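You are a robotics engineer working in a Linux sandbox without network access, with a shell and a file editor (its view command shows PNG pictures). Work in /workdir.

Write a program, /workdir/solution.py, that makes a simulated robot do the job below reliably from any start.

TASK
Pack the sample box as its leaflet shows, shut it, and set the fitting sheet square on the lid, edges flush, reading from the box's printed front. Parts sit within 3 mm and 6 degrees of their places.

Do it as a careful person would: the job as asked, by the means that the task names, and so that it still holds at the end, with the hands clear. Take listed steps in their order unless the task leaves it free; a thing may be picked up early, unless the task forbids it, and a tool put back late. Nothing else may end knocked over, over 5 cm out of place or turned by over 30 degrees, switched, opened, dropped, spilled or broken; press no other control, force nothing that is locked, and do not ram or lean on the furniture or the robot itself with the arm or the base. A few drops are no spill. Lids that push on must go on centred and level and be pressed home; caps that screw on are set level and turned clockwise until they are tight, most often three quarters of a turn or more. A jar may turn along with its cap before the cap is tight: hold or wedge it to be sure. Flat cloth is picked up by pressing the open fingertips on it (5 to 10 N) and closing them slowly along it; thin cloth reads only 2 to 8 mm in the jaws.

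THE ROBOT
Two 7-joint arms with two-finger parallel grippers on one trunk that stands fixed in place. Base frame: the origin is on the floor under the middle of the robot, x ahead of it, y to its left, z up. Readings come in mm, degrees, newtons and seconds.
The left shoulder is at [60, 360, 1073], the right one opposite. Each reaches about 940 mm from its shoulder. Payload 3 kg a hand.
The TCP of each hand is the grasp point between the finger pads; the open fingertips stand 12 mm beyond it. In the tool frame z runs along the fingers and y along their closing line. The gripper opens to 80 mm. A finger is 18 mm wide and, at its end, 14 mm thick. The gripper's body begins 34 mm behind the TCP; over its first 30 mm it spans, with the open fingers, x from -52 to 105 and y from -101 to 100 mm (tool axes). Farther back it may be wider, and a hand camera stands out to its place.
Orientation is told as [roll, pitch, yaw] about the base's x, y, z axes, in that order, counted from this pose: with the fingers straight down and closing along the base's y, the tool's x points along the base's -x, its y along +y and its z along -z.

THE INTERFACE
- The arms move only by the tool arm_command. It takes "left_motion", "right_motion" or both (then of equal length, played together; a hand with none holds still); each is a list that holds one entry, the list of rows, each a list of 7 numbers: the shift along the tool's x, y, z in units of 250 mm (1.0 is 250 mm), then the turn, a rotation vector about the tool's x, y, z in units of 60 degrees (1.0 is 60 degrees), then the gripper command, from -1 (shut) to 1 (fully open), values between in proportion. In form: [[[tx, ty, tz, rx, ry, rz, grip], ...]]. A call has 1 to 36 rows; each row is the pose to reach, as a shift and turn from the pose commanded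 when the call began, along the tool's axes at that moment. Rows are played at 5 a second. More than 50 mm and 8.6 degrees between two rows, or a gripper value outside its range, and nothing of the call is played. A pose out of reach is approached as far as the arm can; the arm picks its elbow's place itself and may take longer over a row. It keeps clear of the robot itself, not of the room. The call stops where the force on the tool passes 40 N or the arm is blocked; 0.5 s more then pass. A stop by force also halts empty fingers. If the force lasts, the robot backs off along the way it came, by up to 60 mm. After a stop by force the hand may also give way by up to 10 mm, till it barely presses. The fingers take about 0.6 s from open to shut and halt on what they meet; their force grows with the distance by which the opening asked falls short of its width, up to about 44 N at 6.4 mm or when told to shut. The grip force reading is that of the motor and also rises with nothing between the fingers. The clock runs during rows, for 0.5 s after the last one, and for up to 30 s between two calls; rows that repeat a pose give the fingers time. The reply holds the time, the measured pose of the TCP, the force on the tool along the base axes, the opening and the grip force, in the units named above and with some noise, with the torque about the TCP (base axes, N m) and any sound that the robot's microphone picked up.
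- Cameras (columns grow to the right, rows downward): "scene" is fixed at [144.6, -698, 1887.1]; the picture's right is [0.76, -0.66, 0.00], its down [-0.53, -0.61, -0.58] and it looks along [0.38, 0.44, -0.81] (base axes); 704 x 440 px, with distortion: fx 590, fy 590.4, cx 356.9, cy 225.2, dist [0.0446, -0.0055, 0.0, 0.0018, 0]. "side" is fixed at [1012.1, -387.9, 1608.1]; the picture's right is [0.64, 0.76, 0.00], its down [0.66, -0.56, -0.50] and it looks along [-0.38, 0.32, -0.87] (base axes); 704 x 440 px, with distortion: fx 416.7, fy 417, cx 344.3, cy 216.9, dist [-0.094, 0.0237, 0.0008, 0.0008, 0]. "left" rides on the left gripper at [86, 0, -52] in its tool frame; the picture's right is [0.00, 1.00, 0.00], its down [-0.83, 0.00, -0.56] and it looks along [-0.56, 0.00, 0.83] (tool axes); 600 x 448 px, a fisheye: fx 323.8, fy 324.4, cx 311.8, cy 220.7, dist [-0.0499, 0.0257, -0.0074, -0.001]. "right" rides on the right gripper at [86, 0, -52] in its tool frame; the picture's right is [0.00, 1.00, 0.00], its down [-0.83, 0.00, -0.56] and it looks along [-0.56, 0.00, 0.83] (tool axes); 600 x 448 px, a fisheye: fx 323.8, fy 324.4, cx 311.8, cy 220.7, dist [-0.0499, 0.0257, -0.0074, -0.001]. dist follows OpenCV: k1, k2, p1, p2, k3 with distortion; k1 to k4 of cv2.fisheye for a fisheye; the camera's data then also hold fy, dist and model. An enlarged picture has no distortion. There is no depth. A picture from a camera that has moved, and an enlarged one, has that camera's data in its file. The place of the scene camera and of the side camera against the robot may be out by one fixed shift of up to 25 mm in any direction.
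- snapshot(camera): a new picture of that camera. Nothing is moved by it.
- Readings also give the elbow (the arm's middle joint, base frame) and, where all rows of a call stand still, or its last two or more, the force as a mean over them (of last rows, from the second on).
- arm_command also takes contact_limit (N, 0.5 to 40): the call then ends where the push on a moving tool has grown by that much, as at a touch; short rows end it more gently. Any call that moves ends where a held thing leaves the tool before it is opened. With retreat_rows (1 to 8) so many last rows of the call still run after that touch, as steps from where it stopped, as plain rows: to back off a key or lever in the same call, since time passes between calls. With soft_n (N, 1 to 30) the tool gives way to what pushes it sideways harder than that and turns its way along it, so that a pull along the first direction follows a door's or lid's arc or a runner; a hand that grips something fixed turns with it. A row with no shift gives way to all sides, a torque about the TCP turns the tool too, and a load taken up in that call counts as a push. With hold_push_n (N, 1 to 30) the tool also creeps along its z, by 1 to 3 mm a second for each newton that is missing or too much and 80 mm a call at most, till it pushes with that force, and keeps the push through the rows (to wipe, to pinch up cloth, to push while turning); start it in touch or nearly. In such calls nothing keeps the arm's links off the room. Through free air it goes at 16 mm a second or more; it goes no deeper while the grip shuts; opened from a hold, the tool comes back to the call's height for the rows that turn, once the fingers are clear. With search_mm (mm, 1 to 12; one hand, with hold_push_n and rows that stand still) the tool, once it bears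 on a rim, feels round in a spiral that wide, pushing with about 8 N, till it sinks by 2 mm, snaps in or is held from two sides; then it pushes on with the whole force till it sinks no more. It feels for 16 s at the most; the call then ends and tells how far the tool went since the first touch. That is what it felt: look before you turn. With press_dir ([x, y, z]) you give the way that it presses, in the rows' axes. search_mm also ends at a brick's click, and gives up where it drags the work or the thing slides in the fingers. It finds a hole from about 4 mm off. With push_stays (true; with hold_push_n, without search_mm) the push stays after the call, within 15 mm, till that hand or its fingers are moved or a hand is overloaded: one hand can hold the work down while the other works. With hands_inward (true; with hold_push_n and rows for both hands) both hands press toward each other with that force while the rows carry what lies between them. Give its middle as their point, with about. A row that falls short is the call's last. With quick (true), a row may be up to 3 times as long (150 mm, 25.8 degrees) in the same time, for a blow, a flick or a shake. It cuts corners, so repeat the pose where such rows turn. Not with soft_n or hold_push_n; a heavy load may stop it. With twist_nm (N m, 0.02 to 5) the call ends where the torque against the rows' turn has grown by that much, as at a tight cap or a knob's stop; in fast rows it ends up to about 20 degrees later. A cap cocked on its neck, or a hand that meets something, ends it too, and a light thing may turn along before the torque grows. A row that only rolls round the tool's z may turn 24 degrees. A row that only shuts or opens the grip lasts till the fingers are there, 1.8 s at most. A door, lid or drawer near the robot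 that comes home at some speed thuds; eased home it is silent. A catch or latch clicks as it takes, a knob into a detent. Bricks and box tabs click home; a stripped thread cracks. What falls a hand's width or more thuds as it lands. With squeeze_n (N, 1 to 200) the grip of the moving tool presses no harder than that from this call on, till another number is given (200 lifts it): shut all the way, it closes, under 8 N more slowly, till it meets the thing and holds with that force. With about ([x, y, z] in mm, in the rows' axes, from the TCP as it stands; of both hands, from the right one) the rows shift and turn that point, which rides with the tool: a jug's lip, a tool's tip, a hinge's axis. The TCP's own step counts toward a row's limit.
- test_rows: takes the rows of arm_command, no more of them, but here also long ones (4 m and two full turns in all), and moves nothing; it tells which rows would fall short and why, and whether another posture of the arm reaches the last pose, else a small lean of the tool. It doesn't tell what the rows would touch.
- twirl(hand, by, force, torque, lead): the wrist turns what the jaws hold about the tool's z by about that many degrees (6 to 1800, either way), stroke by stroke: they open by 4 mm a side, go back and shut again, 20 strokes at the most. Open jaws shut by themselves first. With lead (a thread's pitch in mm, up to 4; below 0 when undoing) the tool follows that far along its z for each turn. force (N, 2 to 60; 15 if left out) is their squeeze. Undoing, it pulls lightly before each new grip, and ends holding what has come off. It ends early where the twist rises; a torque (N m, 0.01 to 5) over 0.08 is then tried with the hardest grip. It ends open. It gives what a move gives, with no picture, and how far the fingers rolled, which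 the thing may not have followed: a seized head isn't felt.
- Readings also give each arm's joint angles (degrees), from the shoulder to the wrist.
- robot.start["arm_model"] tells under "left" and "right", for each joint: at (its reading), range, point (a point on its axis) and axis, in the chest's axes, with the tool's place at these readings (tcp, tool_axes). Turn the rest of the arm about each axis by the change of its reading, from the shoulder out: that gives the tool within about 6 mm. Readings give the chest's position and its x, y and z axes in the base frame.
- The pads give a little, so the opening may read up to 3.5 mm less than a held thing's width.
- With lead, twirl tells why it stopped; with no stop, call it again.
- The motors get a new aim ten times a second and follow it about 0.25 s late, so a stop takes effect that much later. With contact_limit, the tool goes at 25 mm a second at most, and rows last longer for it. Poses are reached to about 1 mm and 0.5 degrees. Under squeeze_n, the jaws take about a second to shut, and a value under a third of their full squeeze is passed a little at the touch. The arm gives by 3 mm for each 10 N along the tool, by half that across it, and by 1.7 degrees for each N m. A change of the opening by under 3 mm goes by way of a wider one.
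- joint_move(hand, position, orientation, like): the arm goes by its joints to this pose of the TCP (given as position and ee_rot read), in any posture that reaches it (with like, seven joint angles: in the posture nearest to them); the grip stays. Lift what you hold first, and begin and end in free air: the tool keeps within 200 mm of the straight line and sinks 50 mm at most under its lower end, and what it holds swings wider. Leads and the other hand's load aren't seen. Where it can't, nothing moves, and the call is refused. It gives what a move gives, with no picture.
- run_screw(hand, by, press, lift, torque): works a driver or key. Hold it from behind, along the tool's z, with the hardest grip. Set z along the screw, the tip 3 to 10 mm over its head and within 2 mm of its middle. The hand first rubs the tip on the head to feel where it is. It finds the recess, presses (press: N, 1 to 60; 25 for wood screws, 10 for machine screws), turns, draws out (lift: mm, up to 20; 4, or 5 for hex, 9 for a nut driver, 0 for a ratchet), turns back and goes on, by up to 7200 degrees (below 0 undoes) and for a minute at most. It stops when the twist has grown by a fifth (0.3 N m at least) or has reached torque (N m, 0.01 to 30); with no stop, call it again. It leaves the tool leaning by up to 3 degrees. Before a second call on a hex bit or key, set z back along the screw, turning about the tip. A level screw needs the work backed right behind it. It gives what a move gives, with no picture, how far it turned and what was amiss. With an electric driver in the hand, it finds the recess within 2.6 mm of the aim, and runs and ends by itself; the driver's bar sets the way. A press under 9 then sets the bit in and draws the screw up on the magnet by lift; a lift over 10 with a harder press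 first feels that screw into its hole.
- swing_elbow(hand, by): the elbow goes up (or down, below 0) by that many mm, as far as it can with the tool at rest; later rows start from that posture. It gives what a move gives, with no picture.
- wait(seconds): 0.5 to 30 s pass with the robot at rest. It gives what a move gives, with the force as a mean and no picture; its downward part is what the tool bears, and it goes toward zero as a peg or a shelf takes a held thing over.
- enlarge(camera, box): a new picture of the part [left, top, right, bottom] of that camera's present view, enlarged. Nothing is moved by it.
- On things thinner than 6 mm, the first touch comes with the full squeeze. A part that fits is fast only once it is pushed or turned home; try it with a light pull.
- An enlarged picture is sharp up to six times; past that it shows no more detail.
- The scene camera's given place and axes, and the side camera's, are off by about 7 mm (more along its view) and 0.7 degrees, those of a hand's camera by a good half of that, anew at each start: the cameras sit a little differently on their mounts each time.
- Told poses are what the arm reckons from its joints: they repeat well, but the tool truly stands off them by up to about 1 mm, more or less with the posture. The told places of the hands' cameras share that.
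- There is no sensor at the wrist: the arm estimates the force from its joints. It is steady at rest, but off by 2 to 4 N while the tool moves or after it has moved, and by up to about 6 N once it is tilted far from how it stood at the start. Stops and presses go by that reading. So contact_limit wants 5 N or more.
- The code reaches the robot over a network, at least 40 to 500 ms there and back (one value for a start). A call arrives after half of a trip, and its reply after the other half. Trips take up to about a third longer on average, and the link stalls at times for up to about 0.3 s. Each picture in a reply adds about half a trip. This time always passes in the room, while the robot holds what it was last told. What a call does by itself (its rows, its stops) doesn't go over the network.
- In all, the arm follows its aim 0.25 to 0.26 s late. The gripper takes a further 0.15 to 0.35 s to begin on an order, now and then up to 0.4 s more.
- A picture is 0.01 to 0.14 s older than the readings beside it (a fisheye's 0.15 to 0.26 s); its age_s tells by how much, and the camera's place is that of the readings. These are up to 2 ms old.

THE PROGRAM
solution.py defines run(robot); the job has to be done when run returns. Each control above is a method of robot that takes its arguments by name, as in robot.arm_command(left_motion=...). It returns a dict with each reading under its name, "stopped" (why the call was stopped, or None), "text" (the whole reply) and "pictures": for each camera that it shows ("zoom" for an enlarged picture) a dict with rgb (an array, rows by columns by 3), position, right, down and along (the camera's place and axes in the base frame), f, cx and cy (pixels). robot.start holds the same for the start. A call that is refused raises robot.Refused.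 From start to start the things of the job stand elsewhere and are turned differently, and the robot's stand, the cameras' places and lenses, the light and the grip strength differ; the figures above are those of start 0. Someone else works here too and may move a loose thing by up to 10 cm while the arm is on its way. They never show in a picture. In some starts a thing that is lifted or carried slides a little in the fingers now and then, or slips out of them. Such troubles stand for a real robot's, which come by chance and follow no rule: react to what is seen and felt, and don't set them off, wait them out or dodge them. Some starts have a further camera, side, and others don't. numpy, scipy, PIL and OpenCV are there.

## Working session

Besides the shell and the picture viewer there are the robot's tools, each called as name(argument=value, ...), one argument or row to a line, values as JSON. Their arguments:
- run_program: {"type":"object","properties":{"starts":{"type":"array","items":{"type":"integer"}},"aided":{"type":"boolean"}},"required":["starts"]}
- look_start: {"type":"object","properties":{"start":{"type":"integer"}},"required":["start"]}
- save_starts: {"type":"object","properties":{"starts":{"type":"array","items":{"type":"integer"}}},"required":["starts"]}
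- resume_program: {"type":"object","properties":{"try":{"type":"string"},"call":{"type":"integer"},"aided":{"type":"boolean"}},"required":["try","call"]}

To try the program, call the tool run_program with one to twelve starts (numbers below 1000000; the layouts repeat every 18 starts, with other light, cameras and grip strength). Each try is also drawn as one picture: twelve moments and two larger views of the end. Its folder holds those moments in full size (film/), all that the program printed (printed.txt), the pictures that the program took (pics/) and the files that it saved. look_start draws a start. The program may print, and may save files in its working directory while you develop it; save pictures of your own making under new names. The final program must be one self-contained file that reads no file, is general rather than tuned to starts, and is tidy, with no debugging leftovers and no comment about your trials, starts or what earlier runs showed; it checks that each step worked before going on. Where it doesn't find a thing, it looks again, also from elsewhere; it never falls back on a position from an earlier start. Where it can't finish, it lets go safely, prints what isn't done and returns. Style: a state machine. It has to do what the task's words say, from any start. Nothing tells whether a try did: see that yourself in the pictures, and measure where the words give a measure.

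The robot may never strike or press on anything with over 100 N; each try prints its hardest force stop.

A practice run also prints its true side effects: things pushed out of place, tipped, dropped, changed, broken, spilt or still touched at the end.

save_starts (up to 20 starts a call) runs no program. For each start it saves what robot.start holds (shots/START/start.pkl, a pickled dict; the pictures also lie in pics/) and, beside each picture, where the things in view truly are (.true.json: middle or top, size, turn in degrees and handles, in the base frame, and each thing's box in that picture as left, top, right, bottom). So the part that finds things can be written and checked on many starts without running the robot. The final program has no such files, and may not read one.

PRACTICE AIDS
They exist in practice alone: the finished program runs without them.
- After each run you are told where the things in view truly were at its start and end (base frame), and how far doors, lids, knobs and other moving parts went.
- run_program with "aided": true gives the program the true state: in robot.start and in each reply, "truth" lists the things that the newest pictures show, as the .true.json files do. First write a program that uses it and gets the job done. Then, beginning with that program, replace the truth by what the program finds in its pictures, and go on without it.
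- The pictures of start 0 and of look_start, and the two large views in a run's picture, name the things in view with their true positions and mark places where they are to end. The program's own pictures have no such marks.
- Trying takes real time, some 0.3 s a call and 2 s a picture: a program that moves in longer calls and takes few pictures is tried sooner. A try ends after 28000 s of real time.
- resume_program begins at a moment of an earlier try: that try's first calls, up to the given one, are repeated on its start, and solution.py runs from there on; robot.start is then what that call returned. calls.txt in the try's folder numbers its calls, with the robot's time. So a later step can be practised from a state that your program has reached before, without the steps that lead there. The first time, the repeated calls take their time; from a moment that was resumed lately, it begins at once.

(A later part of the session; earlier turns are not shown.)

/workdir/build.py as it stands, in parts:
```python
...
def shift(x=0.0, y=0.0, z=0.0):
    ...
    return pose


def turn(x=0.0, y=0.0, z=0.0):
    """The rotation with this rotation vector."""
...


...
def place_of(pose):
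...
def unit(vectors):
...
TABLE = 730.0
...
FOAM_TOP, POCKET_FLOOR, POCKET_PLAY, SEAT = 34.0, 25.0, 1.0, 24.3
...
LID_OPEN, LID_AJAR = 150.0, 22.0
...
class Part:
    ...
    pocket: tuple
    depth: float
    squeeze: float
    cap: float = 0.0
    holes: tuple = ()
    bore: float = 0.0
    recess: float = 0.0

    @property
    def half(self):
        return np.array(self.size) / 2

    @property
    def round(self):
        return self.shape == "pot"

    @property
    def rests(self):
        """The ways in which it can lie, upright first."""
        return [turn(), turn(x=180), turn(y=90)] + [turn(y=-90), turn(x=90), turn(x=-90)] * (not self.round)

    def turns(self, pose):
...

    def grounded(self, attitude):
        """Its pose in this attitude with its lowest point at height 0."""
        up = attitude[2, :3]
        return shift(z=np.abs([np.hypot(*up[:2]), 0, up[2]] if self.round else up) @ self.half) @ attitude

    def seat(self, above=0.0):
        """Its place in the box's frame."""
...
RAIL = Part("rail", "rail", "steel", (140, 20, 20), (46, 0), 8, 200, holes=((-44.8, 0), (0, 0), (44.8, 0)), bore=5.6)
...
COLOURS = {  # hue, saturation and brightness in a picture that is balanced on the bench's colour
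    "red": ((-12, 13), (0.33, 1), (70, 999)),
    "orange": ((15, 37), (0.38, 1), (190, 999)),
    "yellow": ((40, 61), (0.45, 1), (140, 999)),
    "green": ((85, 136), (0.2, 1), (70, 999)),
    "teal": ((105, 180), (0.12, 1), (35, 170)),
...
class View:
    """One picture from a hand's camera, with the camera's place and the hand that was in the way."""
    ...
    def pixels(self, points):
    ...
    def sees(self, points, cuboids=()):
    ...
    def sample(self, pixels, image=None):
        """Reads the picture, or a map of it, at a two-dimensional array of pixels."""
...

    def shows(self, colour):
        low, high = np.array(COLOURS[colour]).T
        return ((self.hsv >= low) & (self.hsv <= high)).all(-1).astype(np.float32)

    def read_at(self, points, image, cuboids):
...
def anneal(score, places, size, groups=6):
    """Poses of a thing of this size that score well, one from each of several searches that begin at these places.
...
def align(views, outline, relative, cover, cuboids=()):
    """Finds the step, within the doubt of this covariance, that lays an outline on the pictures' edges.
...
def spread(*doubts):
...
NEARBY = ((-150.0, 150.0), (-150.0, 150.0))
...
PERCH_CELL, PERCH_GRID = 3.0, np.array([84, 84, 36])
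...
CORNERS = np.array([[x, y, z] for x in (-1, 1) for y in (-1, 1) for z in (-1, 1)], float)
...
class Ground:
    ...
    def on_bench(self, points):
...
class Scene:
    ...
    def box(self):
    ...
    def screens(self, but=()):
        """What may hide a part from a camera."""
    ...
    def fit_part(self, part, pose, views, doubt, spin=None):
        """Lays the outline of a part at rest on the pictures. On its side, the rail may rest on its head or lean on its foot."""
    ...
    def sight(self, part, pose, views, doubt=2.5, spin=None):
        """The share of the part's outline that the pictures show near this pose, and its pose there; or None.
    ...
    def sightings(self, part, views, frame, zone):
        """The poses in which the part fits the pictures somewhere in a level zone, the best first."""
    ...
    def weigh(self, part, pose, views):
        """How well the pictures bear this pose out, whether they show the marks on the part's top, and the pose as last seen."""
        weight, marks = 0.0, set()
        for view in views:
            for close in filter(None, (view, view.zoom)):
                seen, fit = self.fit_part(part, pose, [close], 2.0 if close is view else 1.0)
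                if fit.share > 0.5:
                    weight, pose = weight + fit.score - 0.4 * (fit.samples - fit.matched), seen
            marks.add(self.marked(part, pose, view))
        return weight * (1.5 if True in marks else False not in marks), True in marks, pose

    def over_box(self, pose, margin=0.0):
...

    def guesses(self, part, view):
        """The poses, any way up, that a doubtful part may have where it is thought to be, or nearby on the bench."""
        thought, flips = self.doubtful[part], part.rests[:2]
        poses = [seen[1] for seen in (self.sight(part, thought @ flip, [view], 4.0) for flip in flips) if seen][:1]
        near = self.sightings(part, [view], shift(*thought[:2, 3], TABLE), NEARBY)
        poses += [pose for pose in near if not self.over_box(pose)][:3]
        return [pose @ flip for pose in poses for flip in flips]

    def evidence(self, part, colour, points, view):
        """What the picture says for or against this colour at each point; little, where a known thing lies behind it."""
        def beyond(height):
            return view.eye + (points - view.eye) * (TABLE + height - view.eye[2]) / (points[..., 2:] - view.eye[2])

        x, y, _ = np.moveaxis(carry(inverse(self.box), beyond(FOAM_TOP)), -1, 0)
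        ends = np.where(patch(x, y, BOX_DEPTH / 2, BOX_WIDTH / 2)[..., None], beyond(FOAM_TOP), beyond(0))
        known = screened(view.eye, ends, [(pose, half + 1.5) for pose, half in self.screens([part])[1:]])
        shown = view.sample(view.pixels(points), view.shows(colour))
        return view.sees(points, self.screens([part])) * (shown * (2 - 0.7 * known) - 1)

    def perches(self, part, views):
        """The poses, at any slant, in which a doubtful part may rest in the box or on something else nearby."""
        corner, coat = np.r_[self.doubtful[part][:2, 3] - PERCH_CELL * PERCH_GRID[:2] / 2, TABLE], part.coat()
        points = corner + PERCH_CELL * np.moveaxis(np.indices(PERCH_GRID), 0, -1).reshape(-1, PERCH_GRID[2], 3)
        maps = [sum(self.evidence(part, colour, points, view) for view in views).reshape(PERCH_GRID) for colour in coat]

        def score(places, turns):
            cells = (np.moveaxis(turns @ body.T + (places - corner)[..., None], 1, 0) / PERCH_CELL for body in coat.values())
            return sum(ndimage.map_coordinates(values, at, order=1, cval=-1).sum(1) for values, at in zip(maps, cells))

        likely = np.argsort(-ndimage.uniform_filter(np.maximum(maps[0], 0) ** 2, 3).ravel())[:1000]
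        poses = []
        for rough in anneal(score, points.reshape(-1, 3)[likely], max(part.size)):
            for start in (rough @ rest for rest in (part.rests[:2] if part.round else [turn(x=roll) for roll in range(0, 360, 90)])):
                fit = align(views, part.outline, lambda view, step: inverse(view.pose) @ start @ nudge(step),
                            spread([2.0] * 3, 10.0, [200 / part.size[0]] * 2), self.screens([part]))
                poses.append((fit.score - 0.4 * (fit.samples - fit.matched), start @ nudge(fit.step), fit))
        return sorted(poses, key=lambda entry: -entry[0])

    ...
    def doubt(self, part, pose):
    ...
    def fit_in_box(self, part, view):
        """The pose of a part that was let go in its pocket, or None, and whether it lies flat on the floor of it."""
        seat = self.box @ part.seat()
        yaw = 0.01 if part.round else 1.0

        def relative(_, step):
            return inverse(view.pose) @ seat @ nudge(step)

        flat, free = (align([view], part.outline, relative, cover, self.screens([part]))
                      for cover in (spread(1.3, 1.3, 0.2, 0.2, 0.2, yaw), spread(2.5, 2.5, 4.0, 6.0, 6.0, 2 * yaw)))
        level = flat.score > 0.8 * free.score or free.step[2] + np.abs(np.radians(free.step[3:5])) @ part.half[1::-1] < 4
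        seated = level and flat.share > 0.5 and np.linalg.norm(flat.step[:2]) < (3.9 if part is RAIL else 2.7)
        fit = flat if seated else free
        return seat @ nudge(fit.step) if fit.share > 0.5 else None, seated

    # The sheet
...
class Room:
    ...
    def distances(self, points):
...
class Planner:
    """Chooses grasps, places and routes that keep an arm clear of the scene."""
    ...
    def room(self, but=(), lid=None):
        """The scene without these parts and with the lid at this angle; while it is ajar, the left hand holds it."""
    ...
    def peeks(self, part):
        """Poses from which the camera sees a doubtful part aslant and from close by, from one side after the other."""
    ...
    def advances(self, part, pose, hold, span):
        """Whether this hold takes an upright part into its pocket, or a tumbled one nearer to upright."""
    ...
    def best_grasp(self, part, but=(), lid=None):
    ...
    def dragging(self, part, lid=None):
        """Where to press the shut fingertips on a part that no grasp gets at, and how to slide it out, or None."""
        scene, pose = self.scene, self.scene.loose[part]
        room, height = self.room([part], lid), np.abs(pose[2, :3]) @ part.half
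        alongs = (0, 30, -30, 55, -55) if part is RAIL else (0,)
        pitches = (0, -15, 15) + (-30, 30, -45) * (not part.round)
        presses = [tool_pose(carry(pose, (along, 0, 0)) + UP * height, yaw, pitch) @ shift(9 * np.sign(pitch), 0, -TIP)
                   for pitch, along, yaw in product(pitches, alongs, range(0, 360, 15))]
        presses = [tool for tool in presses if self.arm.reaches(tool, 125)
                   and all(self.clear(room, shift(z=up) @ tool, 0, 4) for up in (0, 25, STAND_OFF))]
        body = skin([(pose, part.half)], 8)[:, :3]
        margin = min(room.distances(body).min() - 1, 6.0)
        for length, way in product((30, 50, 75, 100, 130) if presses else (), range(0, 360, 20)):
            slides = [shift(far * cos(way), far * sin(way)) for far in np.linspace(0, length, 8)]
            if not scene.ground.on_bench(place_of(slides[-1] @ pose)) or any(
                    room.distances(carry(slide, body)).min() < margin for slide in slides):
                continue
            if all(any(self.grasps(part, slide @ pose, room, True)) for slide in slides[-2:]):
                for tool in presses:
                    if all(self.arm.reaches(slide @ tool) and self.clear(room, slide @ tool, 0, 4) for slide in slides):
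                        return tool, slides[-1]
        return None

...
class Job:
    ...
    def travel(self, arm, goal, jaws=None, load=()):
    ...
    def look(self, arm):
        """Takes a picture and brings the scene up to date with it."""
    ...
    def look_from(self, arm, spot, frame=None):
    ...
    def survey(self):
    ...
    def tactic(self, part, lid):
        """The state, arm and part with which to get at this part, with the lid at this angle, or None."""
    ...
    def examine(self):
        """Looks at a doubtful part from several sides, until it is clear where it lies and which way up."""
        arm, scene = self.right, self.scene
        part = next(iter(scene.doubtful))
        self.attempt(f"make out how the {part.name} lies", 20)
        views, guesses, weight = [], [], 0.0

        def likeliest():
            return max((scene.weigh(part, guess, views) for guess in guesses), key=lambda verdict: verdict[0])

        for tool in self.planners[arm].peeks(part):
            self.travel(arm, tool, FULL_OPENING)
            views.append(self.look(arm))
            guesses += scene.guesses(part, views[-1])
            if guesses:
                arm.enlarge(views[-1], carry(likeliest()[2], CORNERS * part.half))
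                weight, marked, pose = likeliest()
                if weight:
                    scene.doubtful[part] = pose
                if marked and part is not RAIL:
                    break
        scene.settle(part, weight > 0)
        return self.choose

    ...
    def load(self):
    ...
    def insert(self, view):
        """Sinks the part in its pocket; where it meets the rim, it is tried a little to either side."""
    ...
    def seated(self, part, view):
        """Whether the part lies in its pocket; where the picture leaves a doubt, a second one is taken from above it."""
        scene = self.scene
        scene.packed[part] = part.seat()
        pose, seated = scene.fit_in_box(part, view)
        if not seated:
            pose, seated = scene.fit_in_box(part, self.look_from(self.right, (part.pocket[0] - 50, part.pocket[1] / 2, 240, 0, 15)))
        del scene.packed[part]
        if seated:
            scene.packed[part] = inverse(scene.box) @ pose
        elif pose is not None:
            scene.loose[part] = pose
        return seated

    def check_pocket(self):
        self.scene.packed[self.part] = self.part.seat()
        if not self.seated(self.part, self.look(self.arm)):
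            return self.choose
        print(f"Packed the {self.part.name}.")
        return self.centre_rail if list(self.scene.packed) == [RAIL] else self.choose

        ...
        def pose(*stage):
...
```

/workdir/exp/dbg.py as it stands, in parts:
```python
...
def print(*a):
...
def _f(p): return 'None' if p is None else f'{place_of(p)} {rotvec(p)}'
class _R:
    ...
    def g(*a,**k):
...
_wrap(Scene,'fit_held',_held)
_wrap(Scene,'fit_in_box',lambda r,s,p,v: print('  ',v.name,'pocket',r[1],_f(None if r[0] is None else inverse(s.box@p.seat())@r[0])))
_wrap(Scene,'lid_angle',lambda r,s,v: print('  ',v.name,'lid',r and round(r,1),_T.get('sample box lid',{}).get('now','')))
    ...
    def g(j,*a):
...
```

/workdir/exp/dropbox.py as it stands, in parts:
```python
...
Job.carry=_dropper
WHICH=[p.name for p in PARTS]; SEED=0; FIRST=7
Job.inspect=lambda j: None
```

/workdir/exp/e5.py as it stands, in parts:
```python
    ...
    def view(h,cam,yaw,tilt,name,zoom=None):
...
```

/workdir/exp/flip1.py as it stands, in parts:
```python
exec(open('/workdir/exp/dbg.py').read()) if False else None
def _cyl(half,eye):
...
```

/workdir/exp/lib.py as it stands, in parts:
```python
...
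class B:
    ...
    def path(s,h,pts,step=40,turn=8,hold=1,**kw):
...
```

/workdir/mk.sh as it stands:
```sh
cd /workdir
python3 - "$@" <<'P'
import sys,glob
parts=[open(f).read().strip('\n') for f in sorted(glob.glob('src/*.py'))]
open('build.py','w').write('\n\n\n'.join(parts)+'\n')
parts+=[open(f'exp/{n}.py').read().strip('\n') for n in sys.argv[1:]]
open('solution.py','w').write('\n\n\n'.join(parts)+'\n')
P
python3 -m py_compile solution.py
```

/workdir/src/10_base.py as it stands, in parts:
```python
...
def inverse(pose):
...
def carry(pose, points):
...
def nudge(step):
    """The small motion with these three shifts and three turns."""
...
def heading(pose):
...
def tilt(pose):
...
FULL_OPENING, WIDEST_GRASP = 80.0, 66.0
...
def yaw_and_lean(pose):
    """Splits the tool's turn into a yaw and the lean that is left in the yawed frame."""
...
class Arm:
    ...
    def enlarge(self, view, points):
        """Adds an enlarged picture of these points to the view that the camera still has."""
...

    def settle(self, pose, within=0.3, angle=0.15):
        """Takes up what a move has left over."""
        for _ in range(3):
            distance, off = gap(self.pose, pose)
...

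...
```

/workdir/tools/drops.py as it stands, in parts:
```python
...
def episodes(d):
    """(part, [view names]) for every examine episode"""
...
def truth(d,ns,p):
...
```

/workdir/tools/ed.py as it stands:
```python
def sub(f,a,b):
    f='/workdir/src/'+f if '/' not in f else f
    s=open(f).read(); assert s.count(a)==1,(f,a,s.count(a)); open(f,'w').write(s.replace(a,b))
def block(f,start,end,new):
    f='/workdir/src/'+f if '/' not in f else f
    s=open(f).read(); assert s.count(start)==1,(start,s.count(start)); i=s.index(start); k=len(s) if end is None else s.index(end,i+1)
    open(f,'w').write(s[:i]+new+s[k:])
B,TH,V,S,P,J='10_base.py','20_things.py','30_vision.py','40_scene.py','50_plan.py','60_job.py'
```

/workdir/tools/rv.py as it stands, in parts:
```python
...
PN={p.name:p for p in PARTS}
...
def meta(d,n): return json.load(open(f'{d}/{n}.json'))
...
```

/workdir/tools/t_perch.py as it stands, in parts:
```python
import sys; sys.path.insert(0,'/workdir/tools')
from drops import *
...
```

View /tmp/a.png

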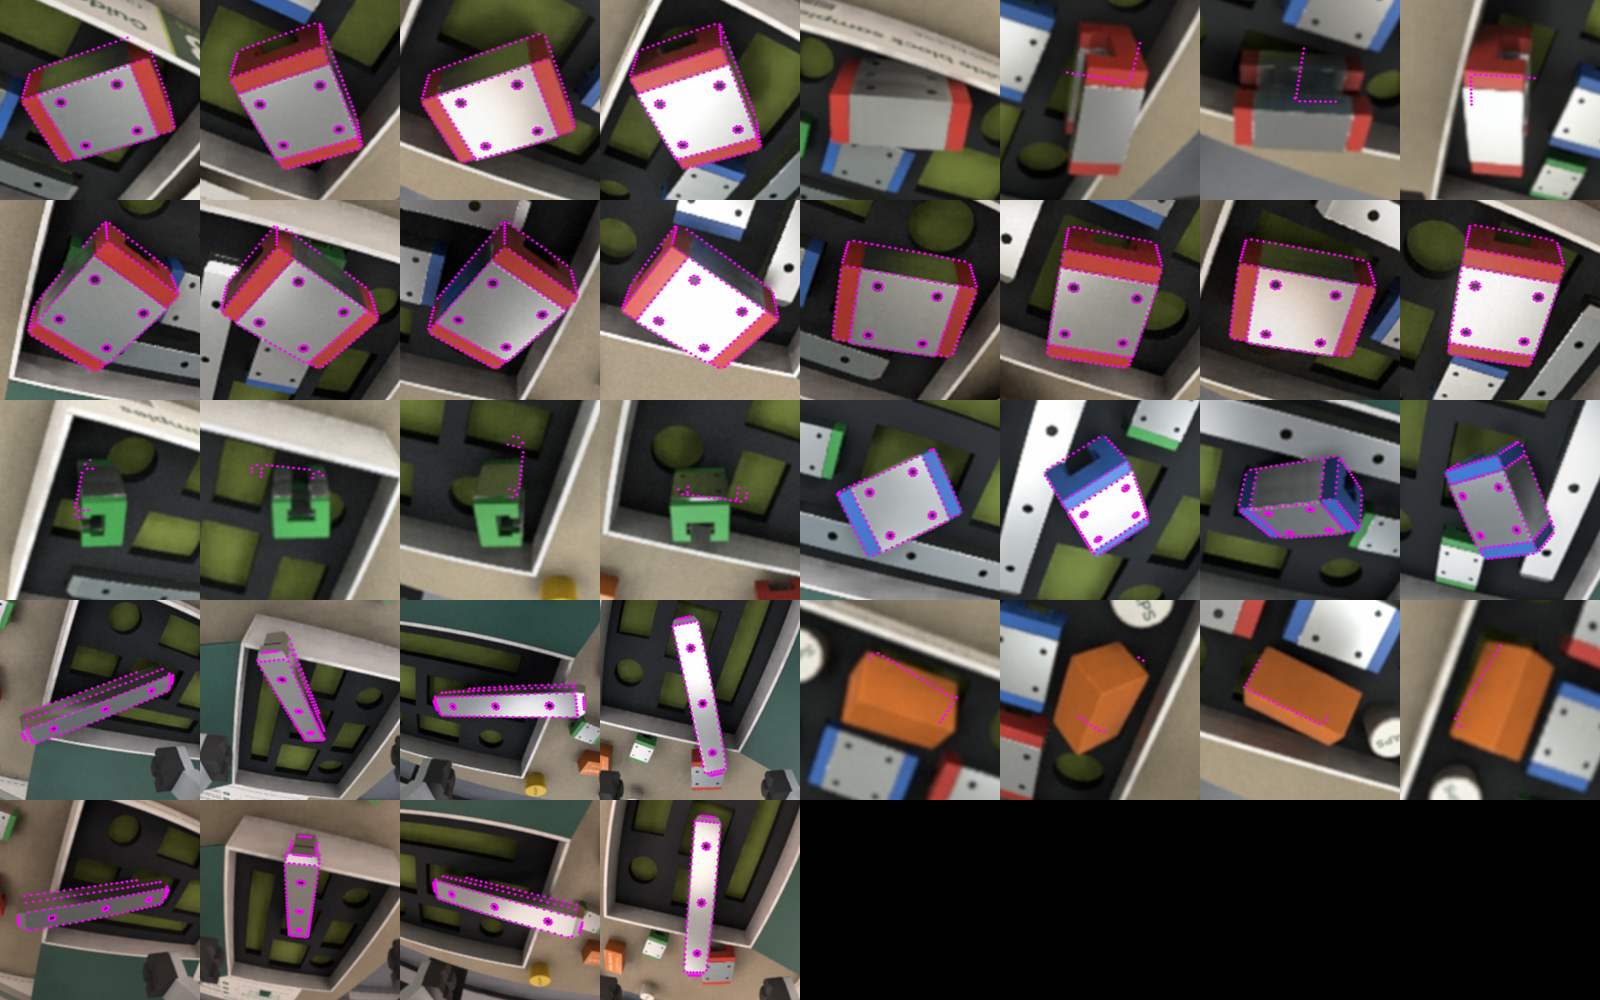

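```bash
cd /workdir && cat > /tmp/e1.py <<'E'
import sys; sys.path.insert(0,'/workdir/tools')
from ed import *
sub(V,'''    def shows(self, colour):
        low, high = np.array(COLOURS[colour]).T
        return ((self.hsv >= low) & (self.hsv <= high)).all(-1).astype(np.float32)
''','''    def shows(self, colour, shade=1.0):
        low, high = np.array(COLOURS[colour]).T
        return ((self.hsv >= low * [1, 1, shade]) & (self.hsv <= high)).all(-1).astype(np.float32)
''')
sub(S,'''        shown = view.sample(view.pixels(points), view.shows(colour))
        return view.sees(points, self.screens([part])) * (shown * (2 - 0.7 * known) - 1)
''','''        shown = view.sample(view.pixels(points), view.shows(colour, 0.6))
        return view.sees(points, self.screens([part])) * shown * (1 - 0.5 * known)
''')
sub(S,'for view in views).reshape(PERCH_GRID) for colour in coat]','for view in views).reshape(PERCH_GRID) ** 2 for colour in coat]')
sub(S,'np.maximum(maps[0], 0) ** 2, 3)','maps[0], 3)')
sub(S,', order=1, cval=-1)',', order=1)')
E
python3 /tmp/e1.py; sh mk.sh; export OMP_NUM_THREADS=1 OPENBLAS_NUM_THREADS=1; python3 tools/t_perch.py runs/049_start{98,134,152,170,188,100,118,136,154}
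```

```text
/049_start98 large block n=4 truth [585.0, 12.0, 777.0] -34.0 0 4.3s
    471 0.92 d=[-0.1  -0.07  0.33] yaw 146 tilt 0 marks [True, True, True, True]
    470 0.92 d=[-0.11 -0.07  0.33] yaw 146 tilt 0 marks [True, True, True, True]
    256 0.87 d=[-0.1  -0.08 -0.32] yaw 146 tilt 180 marks [None, None, None, None]
049_start134 large block n=4 truth [641.0, -100.0, 787.0] -14.0 0 4.3s
    508 0.93 d=[0.11 0.18 0.3 ] yaw 167 tilt 0 marks [True, True, True, True]
    507 0.93 d=[0.11 0.18 0.31] yaw -13 tilt 0 marks [True, True, True, True]
    299 0.89 d=[ 0.11  0.18 -0.3 ] yaw 167 tilt 180 marks [None, None, None, None]
049_start152 small block n=4 truth [602.0, -112.0, 783.0] -64.0 90 3.7s
    14 0.41 d=[  4.51 -11.54  16.6 ] yaw -64 tilt 160 marks [None, None, None, None]
    -2 0.35 d=[  4.44 -11.85  17.19] yaw -71 tilt 159 marks [None, None, None, None]
    -26 0.30 d=[  7.39 -13.25  21.28] yaw -71 tilt 96 marks [False, None, None, None]
049_start170 rail n=4 truth [650.0, -91.0, 784.0] 126.0 19 3.7s
    291 0.83 d=[0.48 0.2  0.74] yaw -55 tilt 18 marks [True, True, True, True]
    136 0.58 d=[0.78 0.42 2.47] yaw -55 tilt 163 marks [True, True, True, True]
    66 0.45 d=[-0.72  0.29  5.67] yaw 125 tilt 138 marks [None, None, True, True]
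049_start188 rail n=4 truth [639.0, -98.0, 786.0] 108.0 19 3.6s
    271 0.81 d=[-0.27  0.26  0.14] yaw -72 tilt 19 marks [True, True, True, True]
    269 0.80 d=[-0.28  0.25  0.15] yaw 108 tilt 19 marks [True, True, True, True]
    148 0.61 d=[-1.17  0.26  1.13] yaw -72 tilt 98 marks [False, None, False, None]
049_start100 large block n=4 truth [550.0, -70.0, 786.0] -64.0 90 4.2s
    253 0.81 d=[-0.   -0.27  0.06] yaw 116 tilt 90 marks [True, None, None, None]
    251 0.80 d=[-0.   -0.26  0.05] yaw 116 tilt 90 marks [True, None, None, None]
    231 0.69 d=[ 0.25 -0.1   0.07] yaw -63 tilt 90 marks [None, None, False, None]
049_start118 large block n=4 truth [579.0, 2.0, 777.0] -67.0 0 4.4s
    495 0.98 d=[ 0.    0.62 -0.17] yaw 113 tilt 0 marks [True, True, True, True]
    494 0.98 d=[ 0.    0.62 -0.17] yaw 113 tilt 0 marks [True, True, True, True]
    280 0.96 d=[-0.01  0.62 -0.75] yaw 113 tilt 180 marks [None, None, None, None]
049_start136 medium block n=4 truth [614.0, -67.0, 776.0] -41.0 24 4.3s
    439 0.95 d=[ 0.54 -0.65  0.63] yaw -41 tilt 24 marks [True, True, True, True]
    436 0.95 d=[ 0.54 -0.64  0.62] yaw -41 tilt 24 marks [True, True, True, True]
    243 0.93 d=[ 0.79 -0.61  0.05] yaw -41 tilt 156 marks [None, None, None, None]
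049_start154 orange pack n=4 truth [557.0, -69.0, 778.0] 99.0 131 2.6s
    86 0.58 d=[0.6  0.49 0.33] yaw 99 tilt 57 marks [False, False, None, False]
    80 0.55 d=[ 1.03  0.39 -0.37] yaw 99 tilt 31 marks [False, False, False, False]
    78 0.55 d=[-0.01  0.48  2.37] yaw -81 tilt 64 marks [False, None, None, False]
```

View /tmp/a.png

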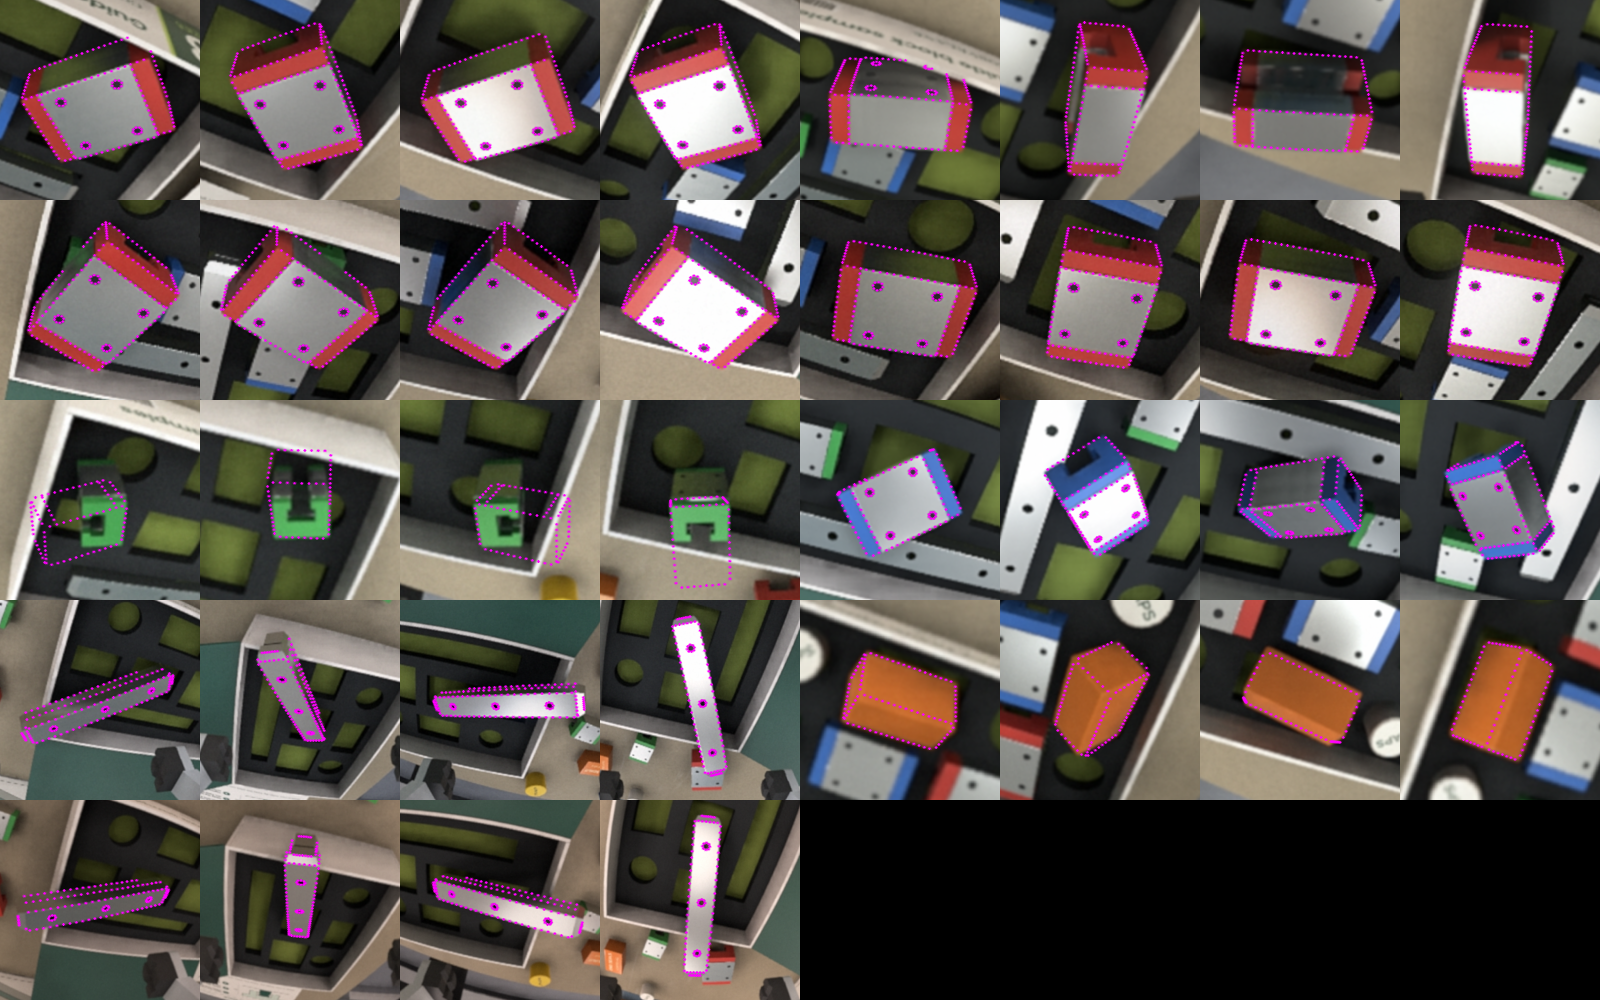

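```bash
cd /workdir && cat > /tmp/t.py <<'E'
import sys; sys.path.insert(0,'/workdir/tools')
from drops import *
import build
d='runs/049_start152'; p,ns=episodes(d)[-1]; t=truth(d,ns,p); j,vs=load(d,ns); sc=j.scene
sc.doubtful={PN[k]:np.array(x) for k,x in meta(d,ns[0])['doubtful'].items()}
an=build.anneal
def spy(score,places,size):
    r=an(score,places,size)
    print('found',[(place_of(q).round().tolist(),round(score(place_of(q)[None],q[None,:3,:3])[0])) for q in r])
    T=[shift(*t['centre'])@turn(z=y)@turn(y=90) for y in range(0,180,5)]
    print('true',max(score(place_of(q)[None],q[None,:3,:3])[0] for q in T)); return r
build.anneal=spy
sh=View.shows
for k in (0.6,0.45,0.3):
    View.shows=lambda v,c,shade=1.0: sh(v,c,k if shade<1 else 1)
    sc.perches(p,vs)
for v in vs:
    q=np.array(t['centre'])+[0,0,-16]; q=q+unit((v.eye-q)*[1,1,0])*11
    print(v.sample(v.pixels(q[None])[None],v.hsv).round(2))
E
python3 /tmp/t.py
```

```text
found [([607.0, -125.0, 801.0], 415), ([606.0, -126.0, 801.0], 410), ([607.0, -126.0, 802.0], 415), ([608.0, -126.0, 801.0], 414), ([609.0, -126.0, 800.0], 409), ([609.0, -125.0, 800.0], 407)]
true 406.5323423177801
found [([597.0, -91.0, 791.0], 480), ([598.0, -92.0, 794.0], 480), ([597.0, -92.0, 793.0], 477), ([597.0, -91.0, 792.0], 479), ([593.0, -93.0, 792.0], 469), ([599.0, -91.0, 794.0], 471)]
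true 437.82600629291704
found [([598.0, -94.0, 786.0], 577), ([597.0, -94.0, 787.0], 567), ([593.0, -93.0, 793.0], 564), ([598.0, -94.0, 786.0], 576), ([598.0, -94.0, 786.0], 577), ([598.0, -92.0, 792.0], 561)]
true 461.96434899423696
[[[110.4    0.32  52.06]]]
[[[19.63  0.11 22.04]]]
[[[82.95  0.44 65.63]]]
[[[125.85   0.32  21.75]]]
```

```bash
cd /workdir && cat > /tmp/t.py <<'E'
import sys; sys.path.insert(0,'/workdir/tools')
from drops import *
d='runs/049_start154'; p,ns=episodes(d)[-1]; t=truth(d,ns,p); j,vs=load(d,ns); sc=j.scene
r=sc.perches(p,vs); pose=r[0][1]
for roll in range(-30,31,6):
    start=pose@turn(x=roll)
    fit=align(vs,p.outline,lambda view,step: inverse(view.pose)@start@nudge(step),spread([2.0]*3,2,3,3),sc.screens([p])); q=start@nudge(fit.step)
    print(roll,round(fit.score - 0.4 * (fit.samples - fit.matched)),round(fit.share,2),round(tilt(q)),place_of(q)-t['centre'],[round((sc.fit_part(p,q,[v],2.5)[1]).share,2) for v in vs])
E
python3 /tmp/t.py
```

```text
-30 26 0.44 83 [ 2.64  0.73 -0.32] [np.float64(0.46), np.float64(0.3), np.float64(0.59), np.float64(0.56)]
-24 39 0.47 70 [0.17 0.51 0.25] [np.float64(0.62), np.float64(0.38), np.float64(0.61), np.float64(0.62)]
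-18 77 0.56 65 [-0.09  0.7   1.97] [np.float64(0.66), np.float64(0.31), np.float64(0.59), np.float64(0.79)]
-12 82 0.57 64 [-0.09  0.73  2.18] [np.float64(0.68), np.float64(0.33), np.float64(0.59), np.float64(0.79)]
-6 204 0.89 49 [1.26 0.64 0.01] [np.float64(0.9), np.float64(0.79), np.float64(0.98), np.float64(1.0)]
0 204 0.89 49 [1.24 0.63 0.01] [np.float64(0.9), np.float64(0.85), np.float64(0.99), np.float64(1.0)]
6 207 0.89 48 [1.23 0.62 0.  ] [np.float64(0.9), np.float64(0.85), np.float64(1.0), np.float64(1.0)]
12 207 0.89 48 [1.22 0.63 0.01] [np.float64(0.91), np.float64(0.86), np.float64(1.0), np.float64(1.0)]
18 207 0.89 48 [1.2  0.63 0.02] [np.float64(0.91), np.float64(0.86), np.float64(1.0), np.float64(1.0)]
24 205 0.89 47 [1.18 0.63 0.02] [np.float64(0.91), np.float64(0.86), np.float64(1.0), np.float64(1.0)]
30 97 0.6 41 [ 1.76  0.56 -1.15] [np.float64(0.68), np.float64(0.56), np.float64(0.48), np.float64(0.8)]
```

```bash
cd /workdir && cat > /tmp/e1.py <<'E'
import sys; sys.path.insert(0,'/workdir/tools')
from ed import *
block(S,'    def guesses(self, part, view)','    def evidence(self','''    def guesses(self, part, view):
        """The poses, any way up, that a doubtful part may have where it is thought to be, or nearby on the bench or the foam."""
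        thought, flips = self.doubtful[part], part.rests[:2]
        poses = [seen[1] for seen in (self.sight(part, thought @ flip, [view], 4.0) for flip in flips) if seen][:1]
        for floor in (0, FOAM_TOP)[:1 + self.over_box(thought, 70)]:
            near = self.sightings(part, [view], shift(*thought[:2, 3], TABLE + floor), NEARBY)
            poses += [pose for pose in near if self.over_box(pose) == bool(floor)][:3]
        return [pose @ flip for pose in poses for flip in flips]

''')
block(S,'        likely = np.argsort','    def settle(self','''        def refit(pose, doubt):
            fit = align(views, part.outline, lambda view, step: inverse(view.pose) @ pose @ nudge(step),
                        spread(2, 2, 2, doubt, [20 * doubt / part.size[0]] * 2), self.screens([part]))
            return fit.weight, pose @ nudge(fit.step)

        def best(fits, count):
            return [pose for _, pose in sorted(fits, key=lambda fit: -fit[0])[:count]]

        likely = points.reshape(-1, 3)[np.argsort(-ndimage.uniform_filter(maps[0], 3).ravel())[:1000]]
        rolls = [turn(), turn(x=90), turn(y=90)] if part.round else [turn(x=roll) for roll in range(0, 360, 90)]
        poses = best((refit(rough @ roll, 10) for rough in anneal(score, likely, max(part.size)) for roll in rolls), 6)
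        poses = best((refit(pose @ roll, 3) for pose in poses for roll in rolls), 3)
        return [pose @ flip for pose in poses for flip in part.rests[:2] if part.aloft(pose) and self.sight(part, pose, views, 1.0)]

''')
sub(S,'weight + fit.score - 0.4 * (fit.samples - fit.matched), seen','weight + fit.weight, seen')
sub(V,'''    @property
    def merit(self):''','''    @property
    def weight(self):
        return self.score - 0.4 * (self.samples - self.matched)

    @property
    def merit(self):''')
sub(TH,'''    def grounded(self, attitude):''','''    def aloft(self, pose):
        """Whether it lies too high to rest on the bench alone."""
        return pose[2, 3] > TABLE + self.half[np.abs(pose[2, :3]).argmax()] + 2.5

    def grounded(self, attitude):''')
block(J,'''        views, guesses, weight = [], [], 0.0''','''        scene.settle(part, weight > 0)''','''        views, level, weight = [], [], 0.0

        def likeliest():
            return max((scene.weigh(part, guess, views) for guess in guesses), key=lambda verdict: verdict[0])

        for tool in self.planners[arm].peeks(part):
            self.travel(arm, tool, FULL_OPENING)
            views.append(self.look(arm))
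            level += scene.guesses(part, views[-1])
            guesses = level + (scene.perches(part, views) if len(views) > 1 else [])
            if guesses:
                arm.enlarge(views[-1], carry(likeliest()[2], CORNERS * part.half))
                weight, marked, pose = likeliest()
                if weight:
                    scene.doubtful[part] = pose
                if marked and part is not RAIL and (len(views) > 2 or not part.aloft(pose)):
                    break
''')
sub(J,'''        elif pose is not None:
            scene.loose[part] = pose
''','''        else:
            scene.doubt(part, scene.box @ part.seat())
''')
sub(S,'''The pose of a part that was let go in its pocket, or None, and whether it lies flat on the floor of it.''','''The pose of a part that was let go in its pocket, or None unless it lies flat on the floor of it.''')
sub(S,'''        fit = flat if seated else free
        return seat @ nudge(fit.step) if fit.share > 0.5 else None, seated
''','''        return seat @ nudge(flat.step) if seated else None
''')
block(J,'''        pose, seated = scene.fit_in_box(part, view)''','''    def check_pocket''','''        pose = scene.fit_in_box(part, view)
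        if pose is None:
            pose = scene.fit_in_box(part, self.look_from(self.right, (part.pocket[0] - 50, part.pocket[1] / 2, 240, 0, 15)))
        if pose is None:
            scene.doubt(part, scene.box @ scene.packed.pop(part))
        else:
            scene.packed[part] = inverse(scene.box) @ pose
        return pose is not None

''')
sub('/workdir/exp/dbg.py',"r[1],_f(None if r[0] is None else inverse(s.box@p.seat())@r[0])","_f(None if r is None else inverse(s.box@p.seat())@r)")
E
python3 /tmp/e1.py; sh mk.sh; cat > tools/t_exam.py <<'E'
import sys; sys.path.insert(0,'/workdir/tools')
from drops import *
from multiprocessing import Pool
def one(d):
    p,ns=episodes(d)[-1]; t=truth(d,ns,p); j,vs=load(d,ns); sc=j.scene
    sc.doubtful={PN[k]:np.array(x) for k,x in meta(d,ns[0])['doubtful'].items()}
    t0=time.time(); it=iter(vs); used=[]
    pk=Planner.peeks; Planner.peeks=lambda s,p: vs; j.travel=lambda *a: True; j.look=lambda a: (used.append(next(it)),used[-1])[1]; j.right.enlarge=lambda *a: None
    j.examine(); Planner.peeks=pk; dt=time.time()-t0
    s=f"{d[-12:]} {p.name} n={len(used)} truth {t['centre']} {t['yaw']} {t['tilt']} {dt:.1f}s"
    if p not in sc.loose: return s+' MISSING'
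    pose=sc.loose[p]; s+=f" d={place_of(pose)-t['centre']} yaw {heading(pose):.0f} tilt {tilt(pose):.0f}"
    j.right.pose=vs[-1].tool; t0=time.time()
    pl=j.planners[j.right]; g=pl.best_grasp(p,lid=LID_OPEN)
    s+='\n     grasp '+(f'{yaw_and_lean(g.tool)} jaws {g.jaws:.0f} adv {pl.advances(p,pose,g.hold,g.span)}' if g else 'None; tactic '+str((lambda x: x and (x[0].__name__,x[1].name,x[2].name))(j.tactic(p,LID_OPEN))))+f' {time.time()-t0:.1f}s'
    return s
import drops
_load=load
def load(d,ns):
    j0,_=survey(d); j,vs=_load(d,ns); j.scene.ground=j0.scene.ground; j.scene.fixtures=j0.scene.fixtures; return j,vs
if __name__=='__main__':
    print('\n'.join(Pool(2).map(one,sys.argv[1:],1)))
E
export OMP_NUM_THREADS=1 OPENBLAS_NUM_THREADS=1; python3 tools/t_exam.py runs/049_start{98,134,152,170,188,100,118,136,154}
```

```text
/049_start98 large block n=3 truth [585.0, 12.0, 777.0] -34.0 0 27.0s d=[-0.21 -0.49  0.34] yaw -34 tilt 0
     grasp (np.float64(146.3474556096738), array([-0.04,  0.  , -0.  ])) jaws 53 adv True 0.7s
049_start134 large block n=3 truth [641.0, -100.0, 787.0] -14.0 0 22.2s d=[ 0.09 -0.18  0.25] yaw -13 tilt 0
     grasp (np.float64(-13.413221706215005), array([ 0.21, -0.  , -0.  ])) jaws 60 adv True 0.3s
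049_start152 small block n=4 truth [602.0, -112.0, 783.0] -64.0 90 41.9s d=[ 0.73 -0.37  0.  ] yaw 114 tilt 90
     grasp (np.float64(114.21877302531446), array([ 0., 48., -0.])) jaws 42 adv True 0.3s
049_start170 rail n=4 truth [650.0, -91.0, 784.0] 126.0 19 53.5s d=[1.06 0.18 0.74] yaw 125 tilt 18
     grasp (np.float64(123.44225081146521), array([ 8.07,  7.95, -0.  ])) jaws 38 adv True 0.2s
049_start188 rail n=4 truth [639.0, -98.0, 786.0] 108.0 19 49.4s d=[0.14 0.24 0.14] yaw 108 tilt 19
     grasp (np.float64(107.357748090985), array([2.56, 7.99, 0.  ])) jaws 36 adv True 0.2s
049_start100 large block n=3 truth [550.0, -70.0, 786.0] -64.0 90 26.6s d=[ 0.01 -0.54  0.  ] yaw -64 tilt 90
     grasp (np.float64(25.955919930402086), array([  0.09, -18.  ,   0.  ])) jaws 78 adv True 1.2s
049_start118 large block n=3 truth [579.0, 2.0, 777.0] -67.0 0 25.1s d=[ 0.09  0.18 -0.21] yaw -67 tilt 0
     grasp (np.float64(113.24601118555454), array([-0.27,  0.  , -0.  ])) jaws 60 adv True 0.1s
049_start136 medium block n=3 truth [614.0, -67.0, 776.0] -41.0 24 18.6s d=[ 0.45 -1.14  0.7 ] yaw 139 tilt 25
     grasp (np.float64(49.13369823260447), array([-15.7,   0. ,  -0. ])) jaws 62 adv True 0.3s
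049_start154 orange pack n=4 truth [557.0, -69.0, 778.0] 99.0 131 30.0s d=[ 1.75  0.56 -0.95] yaw 99 tilt 133
     grasp (np.float64(8.983806398691055), array([-12.75,  -0.  ,  -0.  ])) jaws 69 adv False 0.8s
```

```bash
cd /workdir && cat > /tmp/e1.py <<'E'
import sys; sys.path.insert(0,'/workdir/tools')
from ed import *
sub(P,'''            if not scene.ground.on_bench(place_of(slides[-1] @ pose)) or any(
                    room.distances(carry(slide, body)).min() < margin for slide in slides):
''','''            borne = scene.over_box(pose) or scene.ground.on_bench(place_of(slides[-1] @ pose))
            if not borne or any(room.distances(carry(slide, body)).min() < margin for slide in slides):
''')
E
python3 /tmp/e1.py; sed -i 's/SEED=0; FIRST=7/SEED=1; FIRST=5/' exp/dropbox.py; sh mk.sh dbg dropbox nosearch
```

```text
(no output)
```

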